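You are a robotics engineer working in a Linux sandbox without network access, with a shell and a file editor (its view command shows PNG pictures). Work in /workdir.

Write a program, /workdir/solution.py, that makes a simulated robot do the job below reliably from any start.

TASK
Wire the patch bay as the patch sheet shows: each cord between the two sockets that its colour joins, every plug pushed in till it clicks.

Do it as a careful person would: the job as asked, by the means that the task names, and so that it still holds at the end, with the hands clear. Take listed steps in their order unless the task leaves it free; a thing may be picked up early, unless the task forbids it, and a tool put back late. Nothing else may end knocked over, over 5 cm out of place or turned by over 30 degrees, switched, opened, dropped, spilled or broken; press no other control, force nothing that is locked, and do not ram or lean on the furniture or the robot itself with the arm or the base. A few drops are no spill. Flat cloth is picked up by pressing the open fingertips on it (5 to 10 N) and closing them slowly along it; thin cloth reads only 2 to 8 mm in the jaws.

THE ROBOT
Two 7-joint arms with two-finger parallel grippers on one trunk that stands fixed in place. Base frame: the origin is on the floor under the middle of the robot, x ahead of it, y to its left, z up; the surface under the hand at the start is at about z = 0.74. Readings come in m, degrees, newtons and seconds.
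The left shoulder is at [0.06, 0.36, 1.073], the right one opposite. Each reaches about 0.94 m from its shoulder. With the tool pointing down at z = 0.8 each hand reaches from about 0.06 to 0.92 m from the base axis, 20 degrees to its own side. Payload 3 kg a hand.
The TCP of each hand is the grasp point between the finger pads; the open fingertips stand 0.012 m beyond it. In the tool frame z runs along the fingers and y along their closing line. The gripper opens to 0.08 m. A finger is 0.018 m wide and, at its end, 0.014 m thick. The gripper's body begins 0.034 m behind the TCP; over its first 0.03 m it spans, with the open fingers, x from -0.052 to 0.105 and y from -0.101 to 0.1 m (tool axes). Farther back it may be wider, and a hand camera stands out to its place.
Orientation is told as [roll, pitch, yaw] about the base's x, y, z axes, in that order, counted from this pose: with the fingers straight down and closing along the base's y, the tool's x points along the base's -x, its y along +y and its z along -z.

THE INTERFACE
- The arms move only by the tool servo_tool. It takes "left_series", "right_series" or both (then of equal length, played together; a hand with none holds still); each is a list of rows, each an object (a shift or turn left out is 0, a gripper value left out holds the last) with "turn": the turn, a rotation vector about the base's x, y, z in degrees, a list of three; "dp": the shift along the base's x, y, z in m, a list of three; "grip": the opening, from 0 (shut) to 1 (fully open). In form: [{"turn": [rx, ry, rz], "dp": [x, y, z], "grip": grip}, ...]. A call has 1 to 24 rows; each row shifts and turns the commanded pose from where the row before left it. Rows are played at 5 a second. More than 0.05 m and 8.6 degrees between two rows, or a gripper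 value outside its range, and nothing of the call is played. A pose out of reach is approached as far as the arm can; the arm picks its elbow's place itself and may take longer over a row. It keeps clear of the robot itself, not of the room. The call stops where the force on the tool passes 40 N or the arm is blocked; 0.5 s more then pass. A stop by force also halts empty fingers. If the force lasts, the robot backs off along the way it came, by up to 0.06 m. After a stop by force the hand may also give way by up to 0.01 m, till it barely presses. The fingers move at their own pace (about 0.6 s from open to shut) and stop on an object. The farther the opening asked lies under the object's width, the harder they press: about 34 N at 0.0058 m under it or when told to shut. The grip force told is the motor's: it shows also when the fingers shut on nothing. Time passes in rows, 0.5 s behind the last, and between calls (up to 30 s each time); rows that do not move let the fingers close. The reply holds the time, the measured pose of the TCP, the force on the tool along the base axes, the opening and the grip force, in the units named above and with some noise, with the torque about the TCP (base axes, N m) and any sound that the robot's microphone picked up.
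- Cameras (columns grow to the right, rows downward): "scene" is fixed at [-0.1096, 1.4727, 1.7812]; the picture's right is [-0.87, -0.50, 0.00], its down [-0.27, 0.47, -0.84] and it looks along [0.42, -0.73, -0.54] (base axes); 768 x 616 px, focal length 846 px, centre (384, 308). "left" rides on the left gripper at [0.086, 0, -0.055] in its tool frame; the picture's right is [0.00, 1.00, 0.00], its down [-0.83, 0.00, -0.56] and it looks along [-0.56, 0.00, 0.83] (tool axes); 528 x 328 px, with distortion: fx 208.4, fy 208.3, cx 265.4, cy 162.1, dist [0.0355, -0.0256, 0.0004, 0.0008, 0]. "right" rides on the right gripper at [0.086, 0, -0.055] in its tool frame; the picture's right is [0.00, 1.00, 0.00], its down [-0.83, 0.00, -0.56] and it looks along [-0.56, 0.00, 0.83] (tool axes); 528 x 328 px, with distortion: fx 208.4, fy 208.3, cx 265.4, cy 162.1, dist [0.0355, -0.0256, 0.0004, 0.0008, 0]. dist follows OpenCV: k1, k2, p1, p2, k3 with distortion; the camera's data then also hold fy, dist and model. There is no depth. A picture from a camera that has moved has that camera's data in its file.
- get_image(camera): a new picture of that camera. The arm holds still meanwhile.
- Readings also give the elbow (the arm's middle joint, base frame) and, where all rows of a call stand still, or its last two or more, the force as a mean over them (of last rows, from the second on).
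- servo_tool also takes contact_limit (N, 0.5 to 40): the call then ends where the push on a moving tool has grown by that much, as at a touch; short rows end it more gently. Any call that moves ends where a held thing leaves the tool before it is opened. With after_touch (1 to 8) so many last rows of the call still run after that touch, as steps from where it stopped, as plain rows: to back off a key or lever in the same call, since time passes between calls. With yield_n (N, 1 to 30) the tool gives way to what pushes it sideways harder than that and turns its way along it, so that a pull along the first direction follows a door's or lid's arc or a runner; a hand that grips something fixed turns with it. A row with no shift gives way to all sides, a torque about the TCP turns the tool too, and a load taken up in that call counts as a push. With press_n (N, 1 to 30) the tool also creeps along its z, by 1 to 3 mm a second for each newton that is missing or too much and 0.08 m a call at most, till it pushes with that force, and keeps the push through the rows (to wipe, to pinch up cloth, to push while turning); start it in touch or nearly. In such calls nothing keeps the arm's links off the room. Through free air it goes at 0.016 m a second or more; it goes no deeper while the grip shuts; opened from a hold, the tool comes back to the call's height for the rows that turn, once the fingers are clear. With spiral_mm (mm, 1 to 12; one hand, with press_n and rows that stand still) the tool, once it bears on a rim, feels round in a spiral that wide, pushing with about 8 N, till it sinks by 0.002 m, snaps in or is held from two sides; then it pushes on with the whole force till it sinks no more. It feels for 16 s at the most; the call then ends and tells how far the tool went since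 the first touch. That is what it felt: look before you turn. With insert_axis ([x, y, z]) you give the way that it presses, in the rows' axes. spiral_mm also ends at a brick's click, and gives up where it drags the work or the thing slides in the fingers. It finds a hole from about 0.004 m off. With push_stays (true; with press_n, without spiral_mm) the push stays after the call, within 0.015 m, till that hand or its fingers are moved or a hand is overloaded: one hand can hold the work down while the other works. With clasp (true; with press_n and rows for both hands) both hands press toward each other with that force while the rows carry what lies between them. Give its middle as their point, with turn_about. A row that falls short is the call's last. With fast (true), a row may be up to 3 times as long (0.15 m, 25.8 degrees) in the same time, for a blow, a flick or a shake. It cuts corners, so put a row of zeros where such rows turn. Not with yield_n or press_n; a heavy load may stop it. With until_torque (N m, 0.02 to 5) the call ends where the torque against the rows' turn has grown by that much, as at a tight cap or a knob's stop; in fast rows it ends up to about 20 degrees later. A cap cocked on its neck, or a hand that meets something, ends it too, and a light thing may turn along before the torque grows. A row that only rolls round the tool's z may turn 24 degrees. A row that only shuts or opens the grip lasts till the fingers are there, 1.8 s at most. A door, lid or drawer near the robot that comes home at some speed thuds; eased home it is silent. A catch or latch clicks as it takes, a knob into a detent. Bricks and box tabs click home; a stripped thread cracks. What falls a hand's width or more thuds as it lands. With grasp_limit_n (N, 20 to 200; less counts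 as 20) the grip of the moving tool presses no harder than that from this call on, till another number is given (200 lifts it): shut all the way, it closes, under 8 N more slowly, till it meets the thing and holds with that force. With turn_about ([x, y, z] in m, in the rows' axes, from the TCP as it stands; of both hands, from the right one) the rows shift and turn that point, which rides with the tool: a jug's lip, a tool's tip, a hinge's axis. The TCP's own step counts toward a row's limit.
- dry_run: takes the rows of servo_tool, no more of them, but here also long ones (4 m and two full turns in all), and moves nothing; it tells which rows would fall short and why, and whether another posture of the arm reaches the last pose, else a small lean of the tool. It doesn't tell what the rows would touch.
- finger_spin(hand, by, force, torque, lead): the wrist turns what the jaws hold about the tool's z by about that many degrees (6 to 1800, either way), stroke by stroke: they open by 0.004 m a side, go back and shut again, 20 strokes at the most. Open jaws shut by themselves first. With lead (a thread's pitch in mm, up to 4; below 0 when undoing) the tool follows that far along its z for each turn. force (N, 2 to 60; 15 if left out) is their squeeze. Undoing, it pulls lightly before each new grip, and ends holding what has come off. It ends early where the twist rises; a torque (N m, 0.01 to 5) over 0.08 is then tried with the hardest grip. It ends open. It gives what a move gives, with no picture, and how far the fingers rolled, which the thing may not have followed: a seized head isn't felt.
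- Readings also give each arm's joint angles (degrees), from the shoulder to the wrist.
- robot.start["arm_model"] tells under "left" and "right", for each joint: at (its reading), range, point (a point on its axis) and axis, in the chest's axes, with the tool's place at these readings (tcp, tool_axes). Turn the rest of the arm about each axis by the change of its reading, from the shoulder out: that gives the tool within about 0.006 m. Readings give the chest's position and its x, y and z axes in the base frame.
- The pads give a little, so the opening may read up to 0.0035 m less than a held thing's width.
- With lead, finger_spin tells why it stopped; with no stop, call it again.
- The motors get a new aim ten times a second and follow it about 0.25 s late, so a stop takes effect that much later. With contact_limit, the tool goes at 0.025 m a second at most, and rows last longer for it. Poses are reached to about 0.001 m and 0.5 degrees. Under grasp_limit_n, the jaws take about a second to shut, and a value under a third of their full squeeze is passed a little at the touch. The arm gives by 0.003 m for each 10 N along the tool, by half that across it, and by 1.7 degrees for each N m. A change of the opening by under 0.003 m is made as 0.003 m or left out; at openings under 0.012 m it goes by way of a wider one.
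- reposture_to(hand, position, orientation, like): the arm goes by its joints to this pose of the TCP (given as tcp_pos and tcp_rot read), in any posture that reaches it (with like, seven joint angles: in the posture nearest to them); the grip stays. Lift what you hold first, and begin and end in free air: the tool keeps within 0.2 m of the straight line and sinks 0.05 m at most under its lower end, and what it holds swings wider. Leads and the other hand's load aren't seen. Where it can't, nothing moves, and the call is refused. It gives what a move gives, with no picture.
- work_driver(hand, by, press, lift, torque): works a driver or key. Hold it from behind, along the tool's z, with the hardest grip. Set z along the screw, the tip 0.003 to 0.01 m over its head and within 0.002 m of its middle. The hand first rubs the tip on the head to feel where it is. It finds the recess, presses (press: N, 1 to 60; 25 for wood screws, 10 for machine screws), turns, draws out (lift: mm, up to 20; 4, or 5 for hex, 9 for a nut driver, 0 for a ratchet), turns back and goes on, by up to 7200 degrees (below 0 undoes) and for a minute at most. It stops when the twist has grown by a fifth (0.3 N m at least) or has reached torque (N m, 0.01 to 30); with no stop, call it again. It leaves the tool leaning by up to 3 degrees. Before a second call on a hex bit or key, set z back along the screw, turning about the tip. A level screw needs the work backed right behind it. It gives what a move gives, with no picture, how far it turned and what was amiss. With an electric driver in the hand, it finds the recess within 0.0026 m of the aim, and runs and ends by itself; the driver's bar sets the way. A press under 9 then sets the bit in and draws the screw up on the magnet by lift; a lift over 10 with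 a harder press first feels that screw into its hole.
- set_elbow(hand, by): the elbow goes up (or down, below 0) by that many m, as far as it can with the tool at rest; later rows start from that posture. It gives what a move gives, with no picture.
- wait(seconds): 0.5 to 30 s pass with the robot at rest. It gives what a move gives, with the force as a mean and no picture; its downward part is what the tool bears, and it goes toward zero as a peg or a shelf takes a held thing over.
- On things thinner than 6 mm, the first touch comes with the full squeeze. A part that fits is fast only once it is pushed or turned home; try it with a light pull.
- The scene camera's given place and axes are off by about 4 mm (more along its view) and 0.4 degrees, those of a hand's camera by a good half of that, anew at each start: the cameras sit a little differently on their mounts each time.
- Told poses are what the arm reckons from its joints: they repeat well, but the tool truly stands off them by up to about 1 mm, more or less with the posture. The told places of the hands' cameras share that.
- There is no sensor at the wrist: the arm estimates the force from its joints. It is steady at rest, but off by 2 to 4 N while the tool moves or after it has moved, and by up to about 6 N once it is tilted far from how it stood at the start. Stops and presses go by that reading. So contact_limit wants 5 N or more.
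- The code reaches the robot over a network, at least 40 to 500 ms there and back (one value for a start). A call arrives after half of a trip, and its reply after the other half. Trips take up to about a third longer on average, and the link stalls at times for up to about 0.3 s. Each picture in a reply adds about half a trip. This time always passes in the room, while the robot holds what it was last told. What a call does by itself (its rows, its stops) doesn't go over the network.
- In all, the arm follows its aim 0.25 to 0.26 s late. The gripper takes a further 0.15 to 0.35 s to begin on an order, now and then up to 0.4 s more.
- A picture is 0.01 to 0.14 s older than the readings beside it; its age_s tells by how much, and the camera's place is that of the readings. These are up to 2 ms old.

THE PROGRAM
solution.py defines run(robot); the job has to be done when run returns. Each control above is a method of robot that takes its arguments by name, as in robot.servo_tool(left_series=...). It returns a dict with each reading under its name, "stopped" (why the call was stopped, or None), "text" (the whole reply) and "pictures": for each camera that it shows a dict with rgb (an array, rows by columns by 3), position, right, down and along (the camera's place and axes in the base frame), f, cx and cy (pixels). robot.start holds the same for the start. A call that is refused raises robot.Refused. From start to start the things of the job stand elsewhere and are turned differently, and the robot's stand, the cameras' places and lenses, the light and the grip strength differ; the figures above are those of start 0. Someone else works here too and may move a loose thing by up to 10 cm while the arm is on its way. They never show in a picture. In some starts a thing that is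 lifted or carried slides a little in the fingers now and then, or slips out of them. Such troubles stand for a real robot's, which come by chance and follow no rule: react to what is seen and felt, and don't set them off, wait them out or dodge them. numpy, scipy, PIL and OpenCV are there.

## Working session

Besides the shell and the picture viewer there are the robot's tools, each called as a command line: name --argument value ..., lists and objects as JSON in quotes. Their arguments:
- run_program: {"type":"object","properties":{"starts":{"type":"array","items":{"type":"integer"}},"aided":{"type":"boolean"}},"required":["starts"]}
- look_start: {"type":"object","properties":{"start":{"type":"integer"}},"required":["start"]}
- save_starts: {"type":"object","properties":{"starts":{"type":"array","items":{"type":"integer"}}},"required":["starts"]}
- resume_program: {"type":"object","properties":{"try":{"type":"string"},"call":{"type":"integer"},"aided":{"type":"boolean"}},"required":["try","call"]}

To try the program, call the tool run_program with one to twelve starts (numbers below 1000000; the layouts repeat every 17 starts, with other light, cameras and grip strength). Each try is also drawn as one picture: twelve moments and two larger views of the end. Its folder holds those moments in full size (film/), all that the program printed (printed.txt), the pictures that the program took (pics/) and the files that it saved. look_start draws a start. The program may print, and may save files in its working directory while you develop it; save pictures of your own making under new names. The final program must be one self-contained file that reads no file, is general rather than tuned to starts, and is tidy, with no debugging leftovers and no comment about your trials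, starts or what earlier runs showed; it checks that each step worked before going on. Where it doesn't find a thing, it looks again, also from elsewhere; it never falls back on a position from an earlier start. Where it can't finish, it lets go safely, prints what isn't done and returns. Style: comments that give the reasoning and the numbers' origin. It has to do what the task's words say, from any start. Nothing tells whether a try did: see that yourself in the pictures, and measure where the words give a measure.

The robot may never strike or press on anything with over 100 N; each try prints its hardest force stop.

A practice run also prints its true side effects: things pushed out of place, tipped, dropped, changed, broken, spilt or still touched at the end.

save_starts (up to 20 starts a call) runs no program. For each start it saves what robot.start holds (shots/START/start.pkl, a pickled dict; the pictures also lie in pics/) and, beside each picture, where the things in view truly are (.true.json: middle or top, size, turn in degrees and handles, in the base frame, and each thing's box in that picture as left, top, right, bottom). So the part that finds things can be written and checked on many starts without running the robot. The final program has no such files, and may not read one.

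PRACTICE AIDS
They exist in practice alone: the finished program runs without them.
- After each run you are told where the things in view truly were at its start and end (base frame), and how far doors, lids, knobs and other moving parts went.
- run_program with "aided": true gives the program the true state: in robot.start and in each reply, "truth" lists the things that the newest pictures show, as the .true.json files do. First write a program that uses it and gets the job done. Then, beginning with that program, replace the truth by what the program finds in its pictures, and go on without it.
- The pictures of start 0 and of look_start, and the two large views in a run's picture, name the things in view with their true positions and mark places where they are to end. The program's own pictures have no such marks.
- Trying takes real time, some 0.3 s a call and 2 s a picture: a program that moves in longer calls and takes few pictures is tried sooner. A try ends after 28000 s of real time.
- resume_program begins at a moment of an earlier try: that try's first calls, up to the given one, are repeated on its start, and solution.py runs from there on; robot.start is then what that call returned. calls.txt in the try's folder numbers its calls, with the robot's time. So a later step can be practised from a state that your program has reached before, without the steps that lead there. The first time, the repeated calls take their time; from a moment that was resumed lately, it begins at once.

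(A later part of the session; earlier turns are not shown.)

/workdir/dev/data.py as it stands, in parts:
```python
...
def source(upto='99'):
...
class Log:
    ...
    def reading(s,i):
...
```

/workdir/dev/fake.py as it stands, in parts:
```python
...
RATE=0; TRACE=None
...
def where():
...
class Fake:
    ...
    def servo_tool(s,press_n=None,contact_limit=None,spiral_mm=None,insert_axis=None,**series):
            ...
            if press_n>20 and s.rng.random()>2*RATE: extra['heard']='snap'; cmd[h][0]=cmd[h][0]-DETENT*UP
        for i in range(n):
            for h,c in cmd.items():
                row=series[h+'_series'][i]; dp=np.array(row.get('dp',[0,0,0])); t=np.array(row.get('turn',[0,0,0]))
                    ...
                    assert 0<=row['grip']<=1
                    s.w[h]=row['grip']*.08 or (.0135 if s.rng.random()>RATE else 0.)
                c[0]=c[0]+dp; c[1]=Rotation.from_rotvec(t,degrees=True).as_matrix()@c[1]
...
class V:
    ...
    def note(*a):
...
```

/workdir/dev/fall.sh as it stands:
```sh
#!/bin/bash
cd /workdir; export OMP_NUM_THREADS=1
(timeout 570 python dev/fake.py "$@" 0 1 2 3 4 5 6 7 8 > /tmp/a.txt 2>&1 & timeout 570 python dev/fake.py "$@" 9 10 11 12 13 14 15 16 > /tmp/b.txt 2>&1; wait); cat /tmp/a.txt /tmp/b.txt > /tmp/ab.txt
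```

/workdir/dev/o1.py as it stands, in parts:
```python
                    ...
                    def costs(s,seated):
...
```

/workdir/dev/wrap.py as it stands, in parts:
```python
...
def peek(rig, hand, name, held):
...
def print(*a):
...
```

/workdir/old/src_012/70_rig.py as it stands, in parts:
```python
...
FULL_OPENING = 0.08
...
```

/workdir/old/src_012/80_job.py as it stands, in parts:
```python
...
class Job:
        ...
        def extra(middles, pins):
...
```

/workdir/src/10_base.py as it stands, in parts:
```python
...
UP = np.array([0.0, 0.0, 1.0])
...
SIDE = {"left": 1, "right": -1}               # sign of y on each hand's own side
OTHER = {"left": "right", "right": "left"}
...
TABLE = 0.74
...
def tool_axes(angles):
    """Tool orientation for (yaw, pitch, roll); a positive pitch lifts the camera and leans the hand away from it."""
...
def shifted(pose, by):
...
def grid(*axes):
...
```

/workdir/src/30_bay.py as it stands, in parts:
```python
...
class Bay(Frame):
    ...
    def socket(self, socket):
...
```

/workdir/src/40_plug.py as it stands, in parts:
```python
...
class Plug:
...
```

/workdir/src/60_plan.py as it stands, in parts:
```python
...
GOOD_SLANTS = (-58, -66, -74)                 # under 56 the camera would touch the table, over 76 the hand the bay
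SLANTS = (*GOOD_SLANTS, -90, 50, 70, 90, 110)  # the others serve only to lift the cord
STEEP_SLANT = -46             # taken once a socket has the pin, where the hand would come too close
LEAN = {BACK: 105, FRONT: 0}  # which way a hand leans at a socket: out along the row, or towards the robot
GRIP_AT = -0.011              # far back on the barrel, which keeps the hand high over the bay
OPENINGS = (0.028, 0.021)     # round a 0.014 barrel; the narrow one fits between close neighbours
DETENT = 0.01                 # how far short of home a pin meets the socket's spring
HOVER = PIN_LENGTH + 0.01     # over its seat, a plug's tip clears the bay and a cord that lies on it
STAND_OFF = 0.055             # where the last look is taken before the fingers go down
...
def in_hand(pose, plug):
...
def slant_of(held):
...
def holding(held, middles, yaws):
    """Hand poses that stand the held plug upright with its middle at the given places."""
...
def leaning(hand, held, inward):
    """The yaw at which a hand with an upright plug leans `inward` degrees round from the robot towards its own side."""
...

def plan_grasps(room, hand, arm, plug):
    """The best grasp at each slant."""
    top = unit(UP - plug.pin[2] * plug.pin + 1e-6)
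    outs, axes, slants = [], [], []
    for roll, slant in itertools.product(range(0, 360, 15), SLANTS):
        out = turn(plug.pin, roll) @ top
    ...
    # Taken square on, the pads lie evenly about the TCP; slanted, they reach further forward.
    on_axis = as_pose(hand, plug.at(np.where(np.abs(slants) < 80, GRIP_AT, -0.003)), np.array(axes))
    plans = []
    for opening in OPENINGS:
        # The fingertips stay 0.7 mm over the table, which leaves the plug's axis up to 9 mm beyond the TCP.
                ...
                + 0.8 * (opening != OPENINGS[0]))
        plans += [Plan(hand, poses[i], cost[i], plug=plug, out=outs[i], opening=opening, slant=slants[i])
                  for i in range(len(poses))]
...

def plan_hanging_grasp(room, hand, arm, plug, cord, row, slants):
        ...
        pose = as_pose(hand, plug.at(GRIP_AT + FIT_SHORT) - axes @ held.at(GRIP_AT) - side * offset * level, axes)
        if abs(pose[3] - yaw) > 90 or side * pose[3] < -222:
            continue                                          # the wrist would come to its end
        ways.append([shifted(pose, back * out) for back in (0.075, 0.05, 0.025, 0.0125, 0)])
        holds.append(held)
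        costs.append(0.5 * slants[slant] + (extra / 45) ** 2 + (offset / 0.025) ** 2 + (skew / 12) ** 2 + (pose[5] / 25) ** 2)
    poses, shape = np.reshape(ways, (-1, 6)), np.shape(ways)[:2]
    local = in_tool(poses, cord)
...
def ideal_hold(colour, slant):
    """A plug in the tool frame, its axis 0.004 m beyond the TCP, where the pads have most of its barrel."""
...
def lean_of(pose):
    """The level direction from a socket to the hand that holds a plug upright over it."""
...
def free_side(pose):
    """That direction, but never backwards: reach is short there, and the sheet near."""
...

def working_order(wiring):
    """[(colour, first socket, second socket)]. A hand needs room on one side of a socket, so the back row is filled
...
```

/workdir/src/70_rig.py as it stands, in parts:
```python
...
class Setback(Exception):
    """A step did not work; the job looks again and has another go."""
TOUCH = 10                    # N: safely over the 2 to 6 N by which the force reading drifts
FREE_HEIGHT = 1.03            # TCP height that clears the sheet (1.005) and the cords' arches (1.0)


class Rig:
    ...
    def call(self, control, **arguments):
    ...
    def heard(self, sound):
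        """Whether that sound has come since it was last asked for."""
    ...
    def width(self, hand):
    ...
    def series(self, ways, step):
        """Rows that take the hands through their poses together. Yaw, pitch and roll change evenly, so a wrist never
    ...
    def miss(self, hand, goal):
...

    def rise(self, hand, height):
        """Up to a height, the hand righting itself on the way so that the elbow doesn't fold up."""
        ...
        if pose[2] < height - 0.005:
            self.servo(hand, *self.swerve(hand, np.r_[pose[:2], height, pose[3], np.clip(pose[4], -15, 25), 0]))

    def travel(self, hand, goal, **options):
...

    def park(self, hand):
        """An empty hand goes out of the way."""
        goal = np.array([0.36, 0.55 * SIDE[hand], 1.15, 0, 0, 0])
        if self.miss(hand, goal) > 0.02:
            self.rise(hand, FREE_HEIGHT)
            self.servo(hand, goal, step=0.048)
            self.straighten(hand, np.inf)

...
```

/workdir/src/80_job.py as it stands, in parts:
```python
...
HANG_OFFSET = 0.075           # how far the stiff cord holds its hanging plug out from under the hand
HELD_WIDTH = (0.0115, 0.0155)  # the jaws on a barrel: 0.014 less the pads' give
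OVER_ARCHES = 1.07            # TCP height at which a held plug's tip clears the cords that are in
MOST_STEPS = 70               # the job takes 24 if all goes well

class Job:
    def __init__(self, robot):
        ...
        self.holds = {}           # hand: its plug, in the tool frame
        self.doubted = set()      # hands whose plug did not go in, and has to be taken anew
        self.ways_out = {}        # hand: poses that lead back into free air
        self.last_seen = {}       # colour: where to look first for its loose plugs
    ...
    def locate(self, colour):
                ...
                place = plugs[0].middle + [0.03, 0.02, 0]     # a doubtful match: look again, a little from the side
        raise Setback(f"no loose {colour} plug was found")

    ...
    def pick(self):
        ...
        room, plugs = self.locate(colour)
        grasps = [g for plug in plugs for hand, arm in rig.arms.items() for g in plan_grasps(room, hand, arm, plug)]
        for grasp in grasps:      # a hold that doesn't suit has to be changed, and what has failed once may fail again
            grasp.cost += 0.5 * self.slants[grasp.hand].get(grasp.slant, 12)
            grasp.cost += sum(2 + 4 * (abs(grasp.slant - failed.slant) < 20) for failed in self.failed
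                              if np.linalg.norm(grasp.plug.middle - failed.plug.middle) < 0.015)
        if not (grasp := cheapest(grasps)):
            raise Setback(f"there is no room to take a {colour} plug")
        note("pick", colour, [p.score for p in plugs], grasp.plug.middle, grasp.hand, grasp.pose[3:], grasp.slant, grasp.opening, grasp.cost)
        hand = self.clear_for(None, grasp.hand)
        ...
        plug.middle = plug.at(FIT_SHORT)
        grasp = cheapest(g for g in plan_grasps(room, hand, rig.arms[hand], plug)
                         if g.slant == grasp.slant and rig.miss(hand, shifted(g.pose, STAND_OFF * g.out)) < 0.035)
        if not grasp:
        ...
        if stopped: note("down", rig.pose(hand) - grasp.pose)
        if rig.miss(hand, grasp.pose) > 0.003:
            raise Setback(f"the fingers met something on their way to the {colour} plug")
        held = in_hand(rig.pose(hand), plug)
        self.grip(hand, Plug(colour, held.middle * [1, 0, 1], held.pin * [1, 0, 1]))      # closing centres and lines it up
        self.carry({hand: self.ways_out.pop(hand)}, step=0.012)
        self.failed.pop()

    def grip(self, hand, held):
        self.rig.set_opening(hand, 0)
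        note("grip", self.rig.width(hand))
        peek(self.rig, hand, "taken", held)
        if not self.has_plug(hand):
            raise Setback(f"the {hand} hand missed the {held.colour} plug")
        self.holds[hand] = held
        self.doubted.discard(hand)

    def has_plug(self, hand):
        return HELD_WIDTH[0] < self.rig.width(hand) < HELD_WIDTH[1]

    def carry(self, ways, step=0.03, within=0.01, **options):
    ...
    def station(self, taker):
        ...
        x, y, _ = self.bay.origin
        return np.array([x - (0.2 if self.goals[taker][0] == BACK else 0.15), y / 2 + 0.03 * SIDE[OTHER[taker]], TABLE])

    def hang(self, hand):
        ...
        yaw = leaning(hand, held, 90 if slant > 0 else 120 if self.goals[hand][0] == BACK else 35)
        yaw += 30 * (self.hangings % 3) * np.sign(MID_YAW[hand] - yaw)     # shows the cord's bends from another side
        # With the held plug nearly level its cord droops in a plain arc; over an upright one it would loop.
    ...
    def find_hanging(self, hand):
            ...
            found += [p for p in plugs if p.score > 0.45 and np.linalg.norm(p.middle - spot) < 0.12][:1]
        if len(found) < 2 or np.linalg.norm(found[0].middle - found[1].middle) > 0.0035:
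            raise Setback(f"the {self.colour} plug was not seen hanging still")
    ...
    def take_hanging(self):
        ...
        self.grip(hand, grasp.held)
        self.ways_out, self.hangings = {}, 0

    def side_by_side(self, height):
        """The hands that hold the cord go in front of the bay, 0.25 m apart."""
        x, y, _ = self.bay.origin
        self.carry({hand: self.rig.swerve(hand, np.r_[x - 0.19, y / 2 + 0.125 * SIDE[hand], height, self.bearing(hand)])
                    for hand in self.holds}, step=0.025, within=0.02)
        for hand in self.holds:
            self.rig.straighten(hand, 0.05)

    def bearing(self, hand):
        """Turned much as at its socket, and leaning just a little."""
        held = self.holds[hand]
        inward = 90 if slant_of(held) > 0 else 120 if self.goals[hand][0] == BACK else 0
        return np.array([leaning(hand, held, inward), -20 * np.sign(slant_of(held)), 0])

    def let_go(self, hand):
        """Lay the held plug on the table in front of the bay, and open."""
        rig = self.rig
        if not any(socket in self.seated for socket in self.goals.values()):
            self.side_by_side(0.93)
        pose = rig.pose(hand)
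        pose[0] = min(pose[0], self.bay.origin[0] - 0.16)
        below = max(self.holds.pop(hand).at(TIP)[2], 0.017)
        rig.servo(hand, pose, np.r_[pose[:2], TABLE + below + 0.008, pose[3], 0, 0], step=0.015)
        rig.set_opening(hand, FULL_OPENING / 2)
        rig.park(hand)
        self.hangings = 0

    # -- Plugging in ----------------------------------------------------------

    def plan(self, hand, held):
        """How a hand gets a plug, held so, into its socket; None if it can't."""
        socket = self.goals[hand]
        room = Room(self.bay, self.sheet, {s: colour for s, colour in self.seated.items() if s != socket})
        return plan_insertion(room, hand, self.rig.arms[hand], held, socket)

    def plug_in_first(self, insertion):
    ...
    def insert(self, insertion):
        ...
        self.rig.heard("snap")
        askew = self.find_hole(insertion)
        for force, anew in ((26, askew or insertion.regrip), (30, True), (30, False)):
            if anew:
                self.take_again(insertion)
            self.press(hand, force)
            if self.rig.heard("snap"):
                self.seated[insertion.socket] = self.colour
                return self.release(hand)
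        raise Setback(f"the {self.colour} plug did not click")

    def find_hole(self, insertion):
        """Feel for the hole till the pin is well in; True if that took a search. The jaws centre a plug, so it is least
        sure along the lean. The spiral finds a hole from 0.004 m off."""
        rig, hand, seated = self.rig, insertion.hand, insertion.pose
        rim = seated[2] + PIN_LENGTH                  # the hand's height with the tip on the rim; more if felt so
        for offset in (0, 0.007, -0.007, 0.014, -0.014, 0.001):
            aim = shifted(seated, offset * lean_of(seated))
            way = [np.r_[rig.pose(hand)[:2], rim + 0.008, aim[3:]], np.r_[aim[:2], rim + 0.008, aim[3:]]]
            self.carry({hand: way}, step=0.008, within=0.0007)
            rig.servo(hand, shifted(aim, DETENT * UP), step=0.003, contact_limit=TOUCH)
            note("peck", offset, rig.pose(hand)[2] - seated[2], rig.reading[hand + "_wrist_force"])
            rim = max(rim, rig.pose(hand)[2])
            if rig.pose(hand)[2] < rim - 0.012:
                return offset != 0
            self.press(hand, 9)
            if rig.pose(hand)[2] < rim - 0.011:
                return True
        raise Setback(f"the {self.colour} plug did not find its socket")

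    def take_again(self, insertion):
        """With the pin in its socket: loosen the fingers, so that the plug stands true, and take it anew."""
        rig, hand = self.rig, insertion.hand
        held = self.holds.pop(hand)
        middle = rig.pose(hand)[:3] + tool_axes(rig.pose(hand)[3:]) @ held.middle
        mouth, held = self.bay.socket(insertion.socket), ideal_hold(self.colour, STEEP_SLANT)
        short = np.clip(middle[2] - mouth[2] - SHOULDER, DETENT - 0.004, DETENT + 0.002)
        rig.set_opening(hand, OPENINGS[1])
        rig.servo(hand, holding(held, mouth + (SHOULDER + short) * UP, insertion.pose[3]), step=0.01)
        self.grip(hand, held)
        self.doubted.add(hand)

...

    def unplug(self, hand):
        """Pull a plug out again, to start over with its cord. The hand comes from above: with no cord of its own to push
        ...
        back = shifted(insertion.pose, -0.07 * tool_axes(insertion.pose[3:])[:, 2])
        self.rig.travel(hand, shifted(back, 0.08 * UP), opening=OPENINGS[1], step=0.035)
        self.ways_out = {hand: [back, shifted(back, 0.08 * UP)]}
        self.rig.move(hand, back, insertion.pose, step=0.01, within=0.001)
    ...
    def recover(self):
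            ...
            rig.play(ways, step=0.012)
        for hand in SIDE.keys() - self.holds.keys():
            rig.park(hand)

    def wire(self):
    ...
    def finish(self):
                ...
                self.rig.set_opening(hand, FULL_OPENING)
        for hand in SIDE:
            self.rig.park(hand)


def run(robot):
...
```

```bash
cd /workdir && python - <<'EOF'
import re
def sub(path, old, new):
    s=open(path).read(); assert s.count(old)==1,(path,old,s.count(old)); open(path,'w').write(s.replace(old,new))
P='src/60_plan.py'; J='src/80_job.py'; R='src/70_rig.py'

# ---- plan: cord pinch
sub(P,'''OPENINGS = (0.028, 0.021)     # round a 0.014 barrel; the narrow one fits between close neighbours
''','''OPENINGS = (0.028, 0.021)     # round a 0.014 barrel; the narrow one fits between close neighbours
PINCH_AT, PINCH_OPENING = TAIL - 0.011, 0.014     # on the cord, half a finger's width behind the plug
''')
sub(P,'''def plan_grasps(room, hand, arm, plug):
    """The best grasp at each slant."""''','''def plan_grasps(room, hand, arm, plug, pinch=False):
    """The best grasp at each slant. A pinch takes the cord instead, where a plug has no room beside it."""''')
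sub(P,'''itertools.product(range(0, 360, 15), SLANTS):''','''itertools.product(range(0, 360, 15), (-90, 90) if pinch else SLANTS):''')
sub(P,'''plug.at(np.where(np.abs(slants) < 80, GRIP_AT, -0.003)), np.array(axes))
    plans = []
    for opening in OPENINGS:''','''plug.at(np.where(np.abs(slants) < 80, GRIP_AT, PINCH_AT if pinch else -0.003)), np.array(axes))
    plans = []
    for opening in (PINCH_OPENING,) if pinch else OPENINGS:''')
sub(P,'''opening=opening, slant=slants[i])''','''opening=opening, slant=slants[i], pinch=pinch)''')

# ---- plan: hanging grasp
sub(P,'''        if abs(pose[3] - yaw) > 90 or side * pose[3] < -222:
            continue                                          # the wrist would come to its end
''','''        if not TAKING_YAWS[row][0] < side * pose[3] < TAKING_YAWS[row][1]:
            continue
''')
sub(P,'''        costs.append(0.5 * slants[slant] + (extra / 45) ** 2 + (offset / 0.025) ** 2 + (skew / 12) ** 2 + (pose[5] / 25) ** 2)
''','''        # At the least slant the cord runs up right by the camera; a hand pitched much less pushes the plug away.
        costs.append(0.5 * slants[slant] + (slant == GOOD_SLANTS[0]) + (max(52 - pose[4], 0) / 8) ** 2
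                     + (extra / 45) ** 2 + (offset / 0.025) ** 2 + (skew / 12) ** 2 + (pose[5] / 25) ** 2)
    if not ways:
        return None
''')
sub(P,'''GRIP_AT = -0.011 ''','''TAKING_YAWS = {BACK: (40, 96), FRONT: (-222, -100)}       # of the left hand at a hanging plug, short of the wrist's ends
GRIP_AT = -0.011 ''')

sub(P,'''def working_order(wiring):''','''class HoleSearch:
    """How likely the hole is at each offset of the hand: along its lean, across it, and in height. The jaws centre a
    plug, so it is least sure along the lean, where it may have slid or swung in the fingers."""

    def __init__(self):
        self.offsets = 0.0005 * grid(*[np.arange(-count, count + 1) for count in (40, 6, 20)])
        self.belief = np.exp(-np.abs(self.offsets / [0.003, 0.0008, 0.002]).sum(3))

    def likeliest(self):
        belief = ndimage.gaussian_filter(self.belief, 1.5)            # the hand lands within about 0.7 mm
        level = np.unravel_index(belief.sum(2).argmax(), belief.shape[:2])
        return self.offsets[level][belief[level].argmax()]

    def learn(self, landing):
        """The tip came to rest at that offset; returns the chance that it is in the hole. Within 0.001 m it slips in,
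        and may then jam at any depth. Further off it rests on the hole's edge, on the nut or, lower, on the case."""
        apart = np.linalg.norm(self.offsets[..., :2] - landing[:2], axis=3)
        depth = self.offsets[..., 2] - landing[2]
        enters = np.interp(apart, (0.0006, 0.0016), (0.95, 0))
        surface = np.interp(apart, (0.001, PIN, 0.008, 0.008 + PIN), (0.001, 0, 0, 0.003))
        inside = 0.08 * enters * (depth > 0.0015)                     # a jam's depth is spread over 12 times the range
        outside = (1 - enters) * (np.exp(-(depth - surface) ** 2 / 0.0006 ** 2) + 0.01 * (depth < 0.004))
        chance = (self.belief * inside).sum() / ((self.belief * (inside + outside)).sum() + 1e-30)
        self.belief = ndimage.gaussian_filter(self.belief * (inside + outside), 0.6) + 1e-30     # a touch shifts the plug
        self.belief /= self.belief.max()
        return chance


def working_order(wiring):''')

# ---- rig
sub(R,'''    def rise(self, hand, height):''','''    def rise(self, hand, height, **options):''')
sub(R,'''            self.servo(hand, *self.swerve(hand, np.r_[pose[:2], height, pose[3], np.clip(pose[4], -15, 25), 0]))
''','''            return self.servo(hand, *self.swerve(hand, np.r_[pose[:2], height, pose[3], np.clip(pose[4], -15, 25), 0]), **options)
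        return None
''')
sub(R,'''    def park(self, hand):
        """An empty hand goes out of the way."""
        goal = np.array([0.36, 0.55 * SIDE[hand], 1.15, 0, 0, 0])
        if self.miss(hand, goal) > 0.02:
            self.rise(hand, FREE_HEIGHT)
            self.servo(hand, goal, step=0.048)
''','''    def parked(self, hand):
        return self.miss(hand, PARKING[hand]) < 0.02

    def park(self, hand):
        """An empty hand goes out of the way."""
        if not self.parked(hand):
            self.rise(hand, FREE_HEIGHT)
            self.servo(hand, PARKING[hand], step=0.048)
''')
sub(R,'''cords' arches (1.0)
''','''cords' arches (1.0)
PARKING = {hand: np.array([0.36, 0.55 * side, 1.15, 0, 0, 0]) for hand, side in SIDE.items()}
''')

# ---- job
sub(J,'''HELD_WIDTH = (0.0115, 0.0155)  # the jaws on a barrel: 0.014 less the pads' give
''','''ON_BARREL = (0.0115, 0.0155)  # what the jaws read on a barrel: 0.014 less the pads' give
ON_CORD = (0.002, 0.0075)
''')
sub(J,'''MOST_STEPS = 70 ''','''MOST_TOUCHES = 25             # in search of a hole; they cover 0.02 m along the lean twice over
MOST_STEPS = 70 ''')
sub(J,'''        self.doubted = set()      # hands whose plug did not go in, and has to be taken anew
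''','''        self.widths = {}          # hand: what its jaws read when they took that plug
        self.doubted = set()      # hands whose hold won't do for plugging in
''')
sub(J,'''        raise Setback(f"no loose {colour} plug was found")''','''        for hand in SIDE:
            self.shake_out(self.clear_for(None, hand))
        raise Setback(f"no loose {colour} plug was found")''')
sub(J,'''        grasps = [g for plug in plugs for hand, arm in rig.arms.items() for g in plan_grasps(room, hand, arm, plug)]
''','''        grasps = [grasp for plug, hand, pinch in itertools.product(plugs, SIDE, (False, True))
                  for grasp in plan_grasps(room, hand, rig.arms[hand], plug, pinch)]
''')
sub(J,'''.get(grasp.slant, 12)
            grasp.cost += sum(2 + 4 * (abs(grasp.slant - failed.slant) < 20) for failed in self.failed
                              if np.linalg.norm(grasp.plug.middle - failed.plug.middle) < 0.015)
''','''.get(grasp.slant, 12) + 4 * grasp.pinch
            grasp.cost += sum(2 + 4 * (abs(grasp.slant - failed.slant) < 20) for failed in self.failed
                              if failed.pinch == grasp.pinch and np.linalg.norm(grasp.plug.middle - failed.plug.middle) < 0.015)
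''')
sub(J,'''grasp.slant, grasp.opening, grasp.cost)''','''grasp.slant, grasp.opening, grasp.cost, grasp.pinch)''')
sub(J,'''rig.arms[hand], plug)
                         if g.slant''','''rig.arms[hand], plug, grasp.pinch)
                         if g.slant''')
sub(J,'''        if rig.miss(hand, grasp.pose) > 0.003:
            raise Setback(f"the fingers met something on their way to the {colour} plug")
        held = in_hand(rig.pose(hand), plug)
        self.grip(hand, Plug(colour, held.middle * [1, 0, 1], held.pin * [1, 0, 1]))      # closing centres and lines it up
''','''        if (short := rig.miss(hand, grasp.pose)) > 0.0055:        # resting on a cord, the fingers still reach the axis
            raise Setback(f"the fingers met something on their way to the {colour} plug")
        held = in_hand(rig.pose(hand), plug)
        held = Plug(colour, held.middle * [1, 0, 1], held.pin * [1, 0, 1])        # closing centres it and lines it up
        self.grip(hand, held, ON_CORD if grasp.pinch else ON_BARREL)
        if short > 0.003 or grasp.pinch:
            self.doubted.add(hand)
''')
sub(J,'''    def grip(self, hand, held):
        self.rig.set_opening(hand, 0)
        note("grip", self.rig.width(hand))
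        peek(self.rig, hand, "taken", held)
        if not self.has_plug(hand):
            raise Setback(f"the {hand} hand missed the {held.colour} plug")
        self.holds[hand] = held
        self.doubted.discard(hand)

    def has_plug(self, hand):
        return HELD_WIDTH[0] < self.rig.width(hand) < HELD_WIDTH[1]
''','''    def grip(self, hand, held, widths=ON_BARREL):
        self.rig.set_opening(hand, 0)
        note("grip", self.rig.width(hand))
        peek(self.rig, hand, "taken", held)
        if not widths[0] < self.rig.width(hand) < widths[1]:
            raise Setback(f"the {hand} hand missed the {held.colour} plug")
        self.holds[hand], self.widths[hand] = held, min(self.rig.width(hand), 2 * BARREL)
        self.doubted.discard(hand)

    def has_plug(self, hand):
        return self.rig.width(hand) > 0.7 * self.widths[hand]
''')
sub(J,'''        return np.array([x - (0.2 if self.goals[taker][0] == BACK else 0.15), y / 2 + 0.03 * SIDE[OTHER[taker]], TABLE])
''','''        x = min(x - (0.2 if self.goals[taker][0] == BACK else 0.15), 0.47)
        return np.array([x, y / 2 + 0.03 * SIDE[OTHER[taker]], TABLE])
''')
sub(J,'''        yaw += 30 * (self.hangings % 3)''','''        yaw += 60 * (self.hangings % 3)''')
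sub(J,'''        if len(found) < 2 or np''','''        self.hangings += not found                # then the cord has most likely caught on the hand
        if len(found) < 2 or np''')
sub(J,'''        self.ways_out, self.hangings = {}, 0

    def side_by_side(self, height):
        """The hands that hold the cord go in front of the bay, 0.25 m apart."""
        x, y, _ = self.bay.origin
        self.carry({hand: self.rig.swerve(hand, np.r_[x - 0.19, y / 2 + 0.125 * SIDE[hand], height, self.bearing(hand)])
                    for hand in self.holds}, step=0.025, within=0.02)
        for hand in self.holds:
            self.rig.straighten(hand, 0.05)

    def bearing(self, hand):
        """Turned much as at its socket, and leaning just a little."""
        held = self.holds[hand]
        inward = 90 if slant_of(held) > 0 else 120 if self.goals[hand][0] == BACK else 0
        return np.array([leaning(hand, held, inward), -20 * np.sign(slant_of(held)), 0])
''','''        self.ways_out, self.hangings = {}, 0
        if self.goals[hand][0] == FRONT:          # the cord is led forward, or this hand's camera would come down past it
            x, y, _ = self.bay.origin
            places = {hand: np.r_[x - 0.17, y / 2 + 0.09 * SIDE[hand], 0.94, grasp.pose[3:5], 0],
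                      carrier: np.r_[x - 0.04, y / 2 + 0.09 * SIDE[carrier], 1.08, self.bearing(carrier)]}
            self.carry({h: rig.swerve(h, place) for h, place in places.items()}, step=0.025, within=0.03)

    def side_by_side(self, height):
        """The hands that hold the cord go in front of the bay, 0.25 m apart, the one for the back row a little ahead."""
        x, y, _ = self.bay.origin
        places = {hand: np.r_[x - (0.17 if self.goals[hand][0] == BACK else 0.21), y / 2 + 0.125 * SIDE[hand], height,
                              self.bearing(hand)] for hand in self.holds}
        self.carry({hand: self.rig.swerve(hand, place) for hand, place in places.items()}, step=0.025, within=0.02)
        for hand in self.holds:
            self.rig.straighten(hand, 0.05)

    def bearing(self, hand):
        """Turned much as at its socket, so that the cord leads away from the camera. Close to the trunk, the hand for the
        front row can lean only a little."""
        held = self.holds[hand]
        if slant_of(held) > 0:
            return np.array([leaning(hand, held, 90), -20, 0])
        if self.goals[hand][0] == BACK:
            return np.array([leaning(hand, held, 120), min(-slant_of(held), 66), 0])
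        return np.array([leaning(hand, held, 0), 20, 0])
''')
sub(J,'''        rig.set_opening(hand, FULL_OPENING / 2)
        rig.park(hand)
        self.hangings = 0
''','''        rig.set_opening(hand, FULL_OPENING / 2)
        self.shake_out(hand)
        self.hangings = 0

    def shake_out(self, hand):
        """A cord may have caught behind an empty hand's camera. Over the table, with the camera turned down, it slides off."""
        rig, (x, y, _) = self.rig, self.bay.origin
        rig.rise(hand, 0.98)
        rig.servo(hand, *rig.swerve(hand, np.array([min(x - 0.2, 0.45), y / 2 + 0.27 * SIDE[hand], 0.98, -70 * SIDE[hand], -65, 0])),
                  opening=FULL_OPENING)
        rig.park(hand)
''')
s=open(J).read()
a=s.index('        askew = self.find_hole(insertion)'); b=s.index('    def unplug(self, hand):')
s=s[:a]+'''        askew = self.find_hole(insertion)
        for attempt in range(5):
            if attempt or askew or insertion.regrip:
                self.take_again(insertion)
            # The spring takes 20 to 27 N, and the arm gives 0.012 m under that. Circling frees a pin that binds.
            if attempt == 2:
                self.work_in(hand, 30)
            else:
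                self.rig.servo(hand, shifted(self.rig.pose(hand), -0.027 * UP), step=0.0015, contact_limit=31 if attempt else 28)
                note("push", attempt, self.rig.pose(hand)[2] - insertion.pose[2], self.rig.reading[hand + "_wrist_force"], self.rig.reading["stopped"], self.rig.sounds)
            if self.rig.heard("snap"):
                self.seated[insertion.socket] = self.colour
                return self.release(hand)
        raise Setback(f"the {self.colour} plug did not click")

    def find_hole(self, insertion):
        """Touch down till the pin is well in; True if it did not slip in at once. The touches are light, and straight
        down: dragged over the rim, the plug would swing round in the fingers."""
        rig, hand, search = self.rig, insertion.hand, HoleSearch()
        on_rim, lean = shifted(insertion.pose, PIN_LENGTH * UP), lean_of(insertion.pose)
        axes, clear, stroke = np.array([lean, np.cross(UP, lean), UP]), 0.003, PIN_LENGTH - DETENT

        def pose_at(along, across, height):
            return shifted(on_rim, np.array([along, across, height]) @ axes)

        def offset():
            return axes @ (rig.pose(hand) - on_rim)[:3]

        for touches in range(MOST_TOUCHES):
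            along, across, rim = search.likeliest()
            height = max(clear, offset()[2])
            self.carry({hand: [pose_at(*offset()[:2], height), pose_at(along, across, height)]}, step=0.008, within=0.0007)
            rig.servo(hand, pose_at(along, across, rim - stroke), step=0.002, contact_limit=8)
            chance = search.learn(offset())
            note("peck", np.round(offset() * 1e3, 1), chance, np.round(search.likeliest() * 1e3, 1))
            clear, rim = max(clear, offset()[2] + 0.005), search.likeliest()[2]
            if chance > 0.93:
                if jammed := offset()[2] > rim - 0.014:       # the plug leans: bring the hand back over its tip
                    rig.servo(hand, pose_at(0.3 * along, across, rim - stroke), step=0.002, contact_limit=12)
                    note("ease", np.round(offset() * 1e3, 1))
                if offset()[2] > rim - 0.012:
                    self.work_in(hand, 10)
                if offset()[2] < rim - 0.008:
                    self.holds[hand].middle += rim * self.holds[hand].pin
                    return jammed or touches > 0
        raise Setback(f"the {self.colour} plug did not find its socket")

    def take_again(self, insertion):
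        """With the pin in its socket: loosen the fingers, so that the plug stands true, and take it anew."""
        rig, hand = self.rig, insertion.hand
        held = self.holds.pop(hand)
        middle = rig.pose(hand)[:3] + tool_axes(rig.pose(hand)[3:]) @ held.middle
        mouth, held = self.bay.socket(insertion.socket), ideal_hold(self.colour, STEEP_SLANT)
        short = np.clip(middle[2] - mouth[2] - SHOULDER, DETENT - 0.001, DETENT + 0.003)
        rig.set_opening(hand, OPENINGS[1])
        rig.servo(hand, holding(held, mouth + (SHOULDER + short) * UP, insertion.pose[3]), step=0.01)
        self.grip(hand, held, (ON_BARREL[0], 0.018))          # the socket may hold it a little askew
        self.doubted.add(hand)

    def work_in(self, hand, force):
        before = self.rig.pose(hand)
        reply = self.rig.call("servo_tool", **{hand + "_series": [{}] * 2}, press_n=force, spiral_mm=6, insert_axis=[0, 0, -1])
        note("press", force, reply["stopped"], self.rig.pose(hand) - before, reply.get("heard"))

    def release(self, hand):
        """Open, back off along the fingers and on to the leaning side, clear of the cords before the hand rights itself."""
        rig, pose = self.rig, self.rig.pose(hand)
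        del self.holds[hand]
        self.ways_out = {}
        rig.set_opening(hand, OPENINGS[1])
        back = shifted(pose, -0.03 * tool_axes(pose[3:])[:, 2])
        out = shifted(back, 0.09 * free_side(pose) + 0.055 * UP)
        if rig.servo(hand, back, out, step=0.015, contact_limit=SNAG) or rig.rise(hand, FREE_HEIGHT, contact_limit=SNAG):
            note("snag", rig.pose(hand) - pose)
            level = np.r_[out[:4], -10, 0]                    # the camera is under an arch; turned level, it slips out
            rig.servo(hand, level, shifted(level, 0.1 * free_side(pose)), step=0.015)
        rig.park(hand)

'''+s[b:]
open(J,'w').write(s)
sub(J,'''opening=OPENINGS[1], step=0.035)
        self.ways_out = {hand: [back,''','''opening=OPENINGS[1], step=0.035, within=0.03)
        self.ways_out = {hand: [back,''')
sub(J,'''        for hand in SIDE.keys() - self.holds.keys():
            rig.park(hand)
''','''        for hand in SIDE:
            if hand not in self.holds and not rig.parked(hand):
                self.shake_out(hand)
''')
sub(R,'''FREE_HEIGHT = 1.03 ''','''SNAG = 12                     # N: a pull that begins to draw a plug out of its socket
FREE_HEIGHT = 1.03 ''')
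EOF
grep -n "HELD_WIDTH" src/*.py dev/fake.py
```

```text
(no output)
```

```bash
cd /workdir && cat > dev/hs.py <<'EOF'
from data import *
import time
G=source(); HS=G['HoleSearch']; rng=np.random.default_rng(0)
def trial(e,h,jam,cap=1.1,verb=False):
    s=HS(); e=np.array(e,float)
    for n in range(25):
        a=s.likeliest()*1e3; p=a[:2]+rng.normal(size=2)*.45; r=np.linalg.norm(p-e)
        if r<cap: z=h-jam; p=p+(e-p)*.3; inn=True
        else:
            inn=False; z=h-(3.2-np.sqrt(max(3.2**2-max(3.3-r,0)**2,0)) if r<3.3 else 0 if r<8 else min(3,3.2-np.sqrt(max(3.2**2-(r-8)**2,0))))+rng.normal()*.25
            e+=rng.normal(size=2)*[.25,.1]; h+=rng.normal()*.15
        z=max(z,a[2]-19)
        c=s.learn(np.r_[p,z]*1e-3)
        if verb: print(n,p.round(1),round(z,1),inn,round(c,2),s.likeliest()*1e3)
        if c>.93: return n+1 if inn else -1
    return 99
t=time.time()
for e,h,jam in [((0,0),0,17),((2,0),0,17),((-2,1),0,17),((3,1.2),2,17),((5,0),0,9),((-6,.5),-2,8),((-9,0),1,6),((9,1),-4,6),((14,0),0,17),((-18,0),3,5),((0,0),-6,17),((1,-1.8),0,17),((0,2.3),0,17),((4,0),-7,10),((2,0),6,10)]:
    r=[trial(e,h,jam) for _ in range(30)]; print(e,h,jam,'median',np.median(r),'max',max(x for x in r if x<99) if min(r)<99 else None,'fail',r.count(99),'false',r.count(-1))
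print(time.time()-t)
trial((-9,0),1,6,verb=True)
EOF
python dev/hs.py
```

```text
(0, 0) 0 17 median 1.0 max 1 fail 0 false 0
(2, 0) 0 17 median 3.0 max 7 fail 0 false 0
(-2, 1) 0 17 median 4.0 max 12 fail 0 false 0
(3, 1.2) 2 17 median 6.0 max 13 fail 0 false 0
(5, 0) 0 9 median 6.0 max 16 fail 2 false 0
(-6, 0.5) -2 8 median 7.0 max 25 fail 3 false 0
(-9, 0) 1 6 median 6.0 max 15 fail 5 false 0
(9, 1) -4 6 median 7.0 max 17 fail 1 false 0
(14, 0) 0 17 median 10.0 max 20 fail 0 false 0
(-18, 0) 3 5 median 99.0 max None fail 30 false 0
(0, 0) -6 17 median 1.0 max 2 fail 0 false 0
(1, -1.8) 0 17 median 7.0 max 24 fail 0 false 0
(0, 2.3) 0 17 median 8.0 max 17 fail 0 false 0
(4, 0) -7 10 median 6.0 max 14 fail 0 false 0
(2, 0) 6 10 median 21.0 max 21 fail 14 false 0
9.684160232543945
0 [-0.4 -1. ] 0.9 False 0.01 [1.5 0.  1. ]
1 [ 2.3 -0.4] -1.4 False 0.17 [-8.  0.  1.]
2 [-8.9  0.5] -5.2 True 0.55 [-8.5  0.5  1. ]
3 [-8.7 -0.1] -5.2 True 0.11 [ 5.5  0.  -2. ]
4 [5.4 0.5] -2.2 False 0.0 [ 7.5  0.  -2. ]
5 [ 7.5 -0.5] -2.6 False 0.0 [ 9.   0.5 -2. ]
6 [9.5 0.1] -2.4 False 0.0 [ 7.5  1.  -2. ]
7 [8.3 1.1] -3.1 False 0.01 [-8.5  0.   0.5]
8 [-8.6  1. ] -0.9 False 0.01 [-8.5  0.   0. ]
9 [-8.5 -0.2] -6.2 True 0.48 [-8.5  0.   0. ]
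10 [-8.9  0.1] -6.2 True 0.07 [ 3.5  3.  -3. ]
11 [3.2 3.5] -3.3 False 0.0 [ 5. -2. -3.]
12 [ 4.6 -2.9] -3.7 False 0.0 [ 5. -1. -3.]
13 [ 4.7 -1.2] -2.7 False 0.0 [ 7. -3. -3.]
14 [ 7.5 -2.5] -3.0 False 0.0 [ 6.5  3.  -3. ]
15 [6.  3.1] -2.8 False 0.0 [ 2.5 -3.  -3. ]
16 [ 2.5 -3.3] -3.6 False 0.0 [ 2.5 -2.  -3. ]
17 [ 3.3 -2.1] -3.2 False 0.0 [ 3.   1.5 -3. ]
18 [4.  1.5] -3.4 False 0.0 [ 9.  3. -3.]
19 [8.9 3. ] -3.0 False 0.0 [ 2.   1.5 -3. ]
20 [2.8 2.2] -3.2 False 0.0 [-9.  0.  0.]
21 [-9.1 -0.4] -6.0 True 0.02 [ 7.5  0.  -3. ]
22 [8.2 0.7] -3.0 False 0.0 [ 2.5  0.  -3. ]
23 [ 2.6 -0.7] -3.3 False 0.0 [ 6. -3. -3.]
24 [ 6.  -3.1] -2.6 False 0.0 [ 2.5  1.  -2.5]
```

```bash
cd /workdir && python - <<'EOF'
def sub(path, old, new):
    s=open(path).read(); assert s.count(old)==1,(path,old,s.count(old)); open(path,'w').write(s.replace(old,new))
P='src/60_plan.py'
sub(P,'''        inside = 0.08 * enters * (depth > 0.0015)                     # a jam's depth is spread over 12 times the range
''','''        inside = 0.4 * enters * (depth > PIN)                         # its round tip can't jam any sooner
''')
sub(P,'0.01 * (depth < 0.004))','0.004 * (depth < 0.004))')
EOF
sed -i 's/((2,0),6,10)\]/((2,0),6,10),((12,0),-4,8),((3,0),-10,12),((-3,0),4,12),((-13,0),0,5),((-6,0),3,5)]/' dev/hs.py; python dev/hs.py
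```

```text
(0, 0) 0 17 median 1.0 max 1 fail 0 false 0
(2, 0) 0 17 median 3.0 max 7 fail 0 false 0
(-2, 1) 0 17 median 4.0 max 11 fail 0 false 0
(3, 1.2) 2 17 median 7.0 max 14 fail 0 false 0
(5, 0) 0 9 median 5.0 max 18 fail 0 false 0
(-6, 0.5) -2 8 median 10.5 max 25 fail 5 false 0
(-9, 0) 1 6 median 7.0 max 18 fail 0 false 0
(9, 1) -4 6 median 9.0 max 16 fail 0 false 1
(14, 0) 0 17 median 10.5 max 21 fail 0 false 0
(-18, 0) 3 5 median 99.0 max 23 fail 29 false 0
(0, 0) -6 17 median 1.0 max 2 fail 0 false 0
(1, -1.8) 0 17 median 6.0 max 15 fail 0 false 0
(0, 2.3) 0 17 median 9.5 max 25 fail 0 false 0
(4, 0) -7 10 median 10.0 max 15 fail 1 false 0
(2, 0) 6 10 median 4.5 max 20 fail 3 false 0
(12, 0) -4 8 median 10.0 max 18 fail 1 false 3
(3, 0) -10 12 median -1.0 max -1 fail 0 false 30
(-3, 0) 4 12 median 3.0 max 8 fail 0 false 0
(-13, 0) 0 5 median 11.5 max 22 fail 3 false 0
(-6, 0) 3 5 median 8.0 max 17 fail 4 false 0
12.35258936882019
0 [ 0.3 -0.5] 0.6 False 0.04 [-2.  0.  1.]
1 [-1.1 -0.9] 1.0 False 0.01 [2.5 0.  1. ]
2 [2.  0.3] -1.8 False 0.57 [2.  0.  1.5]
3 [2.5 0.7] -2.2 False 0.34 [-8.5  0.   0.5]
4 [-7.6 -0.3] -0.2 False 0.0 [2.  0.5 1.5]
5 [2.  0.7] -0.3 False 0.01 [-8.   0.5  1. ]
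6 [-8.  -0.2] -5.3 True 1.0 [-8.  0.  1.]
```

```bash
cd /workdir && python - <<'EOF'
def sub(path, old, new):
    s=open(path).read(); assert s.count(old)==1,(path,old,s.count(old)); open(path,'w').write(s.replace(old,new))
sub('src/80_job.py','''MOST_TOUCHES = 25             # in search of a hole; they cover 0.02 m along the lean twice over''','''MOST_TOUCHES = 35             # in search of a hole; about ten find it from 0.01 m off''')
sub('dev/fake.py','''        for i in range(n):
            for h,c in cmd.items():''','''        if contact_limit and contact_limit>25:
            n=7; extra['stopped']='touch'; s.t+=2
            if s.rng.random()>2*RATE: extra['heard']='snap'
            else: n=1
        elif contact_limit: s.t+=sum(max(np.linalg.norm(r['dp'])/.025-.2,0) for v in series.values() for r in v)
        if contact_limit==12 and 'release' in where() and s.rng.random()<RATE: n=n//2+1; extra['stopped']='touch'
        for i in range(n):
            for h,c in cmd.items():''')
sub('dev/fake.py','''(.0135 if s.rng.random()>RATE else 0.)''','''((.0045 if s.w[h]<.0145 else .0135) if s.rng.random()>RATE else 0.)''')
EOF
bash dev/fall.sh; cut -c1-170 /tmp/ab.txt | head -120
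```

```text
    282 orange All cords are wired.
== 0: calls 282 sim 863 cpu 12
      white l take_hanging/hang q7 -208.316 111 [0.45 0.34 1.2 ] [-195   -6    0] [ -42  -33   35  124   15   89 -208]
      white l plug_in_first/side_by_side/straighten elbow 1.000 125 [0.45 0.18 1.07] [-180   20    0] [   1  -32   27  153    8   38 -159]
    93 blue Trying again: the blue cord hangs in the hand's way.
    105 blue Trying again: the blue cord hangs in the hand's way.
    331 orange All cords are wired.
== 1: calls 331 sim 1000 cpu 14
    287 orange All cords are wired.
== 2: calls 287 sim 868 cpu 13
      white r take_hanging/straighten elbow 1.000 121 [ 0.39 -0.15  0.87] [-84  10   0] [ 156    4 -121  158   34   23   87]
      red l plug_in_first/side_by_side/straighten elbow 1.000 214 [0.44 0.15 1.07] [60 66  0] [-128    5  134  134   54   89   46]
    176 yellow Trying again: the yellow cord hangs in the hand's way.
    313 orange All cords are wired.
== 3: calls 313 sim 946 cpu 14
      yellow l take_hanging/find_hanging hands 6.773 187 [0.48 0.03 0.94] [-94 -25   0] [ 46   6 -11 136  45  32 -96]
      red l plug_in_first/side_by_side/straighten elbow 1.000 239 [0.54 0.1  1.07] [60 66  0] [-39  20  54 114  47  81  56]
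    274 orange All cords are wired.
== 4: calls 274 sim 836 cpu 13
    285 orange All cords are wired.
== 5: calls 285 sim 861 cpu 13
      red l plug_in_first/side_by_side/straighten swing 1.000 211 [0.49 0.12 1.07] [60 66  0] [-114   -9  120  123   62   97   44]
      orange r plug_in_first/side_by_side/straighten elbow 1.000 255 [ 0.49 -0.13  1.07] [-60  66   0] [-52   9  61 124  53  86  50]
    290 orange All cords are wired.
== 6: calls 290 sim 868 cpu 13
      red l plug_in_first/side_by_side/straighten elbow 1.000 214 [0.44 0.13 1.07] [60 66  0] [-122    5  132  133   56   87   47]
    290 orange All cords are wired.
== 7: calls 290 sim 884 cpu 14
      green l let_go/shake_out q4 171.353 38 [0.41 0.32 0.98] [-70 -65   0] [ 48 -65 -83 171   2  28 -95]
      green l let_go/shake_out/park/rise q4 171.387 39 [0.41 0.32 0.99] [-70 -59   0] [ 47 -61 -76 171   2  29 -90]
      red l pick q7 -206.666 204 [0.43 0.38 0.76] [-203  -24    0] [  34   26  -29  144    9   36 -207]
      red l pick/grip/set_opening q7 -206.666 205 [0.43 0.38 0.76] [-203  -24    0] [  34   26  -29  144    9   36 -207]
    302 orange All cords are wired.
== 8: calls 302 sim 914 cpu 13
    292 orange All cords are wired.
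== 9: calls 292 sim 886 cpu 13
      orange l take_hanging miss 0.011 256 [0.43 0.12 0.86] [-196   17   -2] [  31    5   -5  155  -51    6 -120]
      orange r plug_in_first/side_by_side/straighten swing 1.000 261 [ 0.44 -0.15  1.07] [-60  66   0] [-100   13  108  135   48   83   50]
    181 yellow Trying again: the yellow cord hangs in the hand's way.
    319 orange All cords are wired.
== 10: calls 319 sim 959 cpu 14
      blue r pick q6 -14.175 66 [ 0.57 -0.32  0.76] [ -7 -20   0] [ 20  34 -20 140 -29 -14  42]
      blue r pick/grip/set_opening q6 -14.175 67 [ 0.57 -0.32  0.76] [ -7 -20   0] [ 20  34 -20 140 -29 -14  42]
      yellow l take_hanging/find_hanging hands 6.905 192 [0.47 0.03 0.94] [-94 -25   0] [ 73   6 -37 138  49  33 -98]
      red l plug_in_first/side_by_side/straighten swing 1.000 242 [0.49 0.1  1.07] [60 66  0] [-110  -11  117  122   65   97   45]
      orange r plug_in_first/side_by_side/straighten elbow 1.000 286 [ 0.49 -0.15  1.07] [-60  66   0] [-56   8  63 125  51  88  49]
    286 orange All cords are wired.
== 11: calls 286 sim 859 cpu 13
      yellow r pick/travel q7 -205.571 150 [ 0.4  -0.43  0.81] [190 -24   0] [  48   18  -52  149   12   43 -206]
      yellow r pick q7 -209.000 151 [ 0.4  -0.43  0.79] [190 -24   0] [  44   23  -47  149   17   41 -209]
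      yellow r pick/grip/set_opening q7 -209.000 153 [ 0.4  -0.43  0.76] [190 -24   0] [  34   27  -36  147   18   36 -209]
    281 orange All cords are wired.
== 12: calls 281 sim 857 cpu 13
      green l pick q7 -207.422 21 [0.45 0.37 0.76] [-205  -24    0] [  33   28  -28  140    8   38 -207]
      green l pick/grip/set_opening q7 -207.422 22 [0.45 0.37 0.76] [-205  -24    0] [  33   28  -28  140    8   38 -207]
    304 orange All cords are wired.
== 13: calls 304 sim 924 cpu 14
      green l take_hanging/find_hanging q4 171.339 30 [0.36 0.12 0.94] [-55 -25   0] [ 50 -19  -5 171  39   4 -48]
      white l take_hanging/hang q7 -209.000 131 [0.42 0.58 1.2 ] [-176  -14    0] [ -49  -17   18  115   -2   93 -209]
      white l take_hanging/hang miss 0.012 131 [0.41 0.53 1.2 ] [-181  -14   -1] [ -44  -23   18  121    0   94 -209]
      orange l take_hanging/find_hanging q4 171.017 263 [0.39 0.23 0.99] [-41 -19   0] [ 33 -36 -17 171  -5  26 -19]
    139 white Trying again: the white cord hangs in the hand's way.
    314 orange All cords are wired.
== 14: calls 314 sim 956 cpu 15
      blue r let_go/shake_out q4 173.778 90 [ 0.42 -0.26  0.98] [ 57 -49   0] [ 61 -54 -83 174 -50   7 -31]
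      white r recover/shake_out q4 171.614 140 [ 0.41 -0.3   0.98] [ 70 -65   0] [  51  -55  -72  172   31   26 -112]
      white r recover/shake_out/park/rise q4 171.626 141 [ 0.41 -0.3   0.99] [ 70 -59   0] [  47  -51  -64  172   30   27 -106]
    319 orange All cords are wired.
== 15: calls 319 sim 950 cpu 14
      green l let_go/shake_out q4 172.747 40 [0.41 0.29 0.98] [-70 -65   0] [  52  -62  -79  173   13   23 -100]
      green l let_go/shake_out/park/rise q4 172.668 41 [0.41 0.29 0.99] [-70 -59   0] [ 50 -57 -72 173  13  24 -95]
      yellow r pick q7 -204.294 186 [ 0.51 -0.44  0.76] [199 -24   0] [  12   32  -18  128   -1   43 -204]
      yellow r pick/grip/set_opening q7 -204.294 187 [ 0.51 -0.44  0.76] [199 -24   0] [  12   32  -18  128   -1   43 -204]
      orange l take_hanging/straighten elbow 1.000 281 [0.44 0.19 0.87] [-127   10    0] [109   4 -84 155 -15  24 -88]
    297 orange All cords are wired.
== 16: calls 297 sim 895 cpu 14
      white l pick/travel q7 -209.000 121 [0.52 0.4  1.03] [-216  -24   -2] [  10    0   -9  124  -15   76 -209]
      white l pick/travel miss 0.020 121 [0.52 0.4  1.03] [-216  -24   -2] [  10    0   -9  124  -15   76 -209]
      white l pick q7 -207.260 125 [0.52 0.4  0.82] [-220  -24    0] [   8   22   -9  130  -16   48 -207]
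      white l pick/grip/set_opening q7 -205.716 124 [0.52 0.4  0.76] [-220  -24    0] [   8   31   -9  128  -17   41 -206]
      white l take_hanging/hang q7 -204.357 126 [0.52 0.4  0.84] [-213  -23    0] [   8   19   -9  130  -13   51 -204]
```

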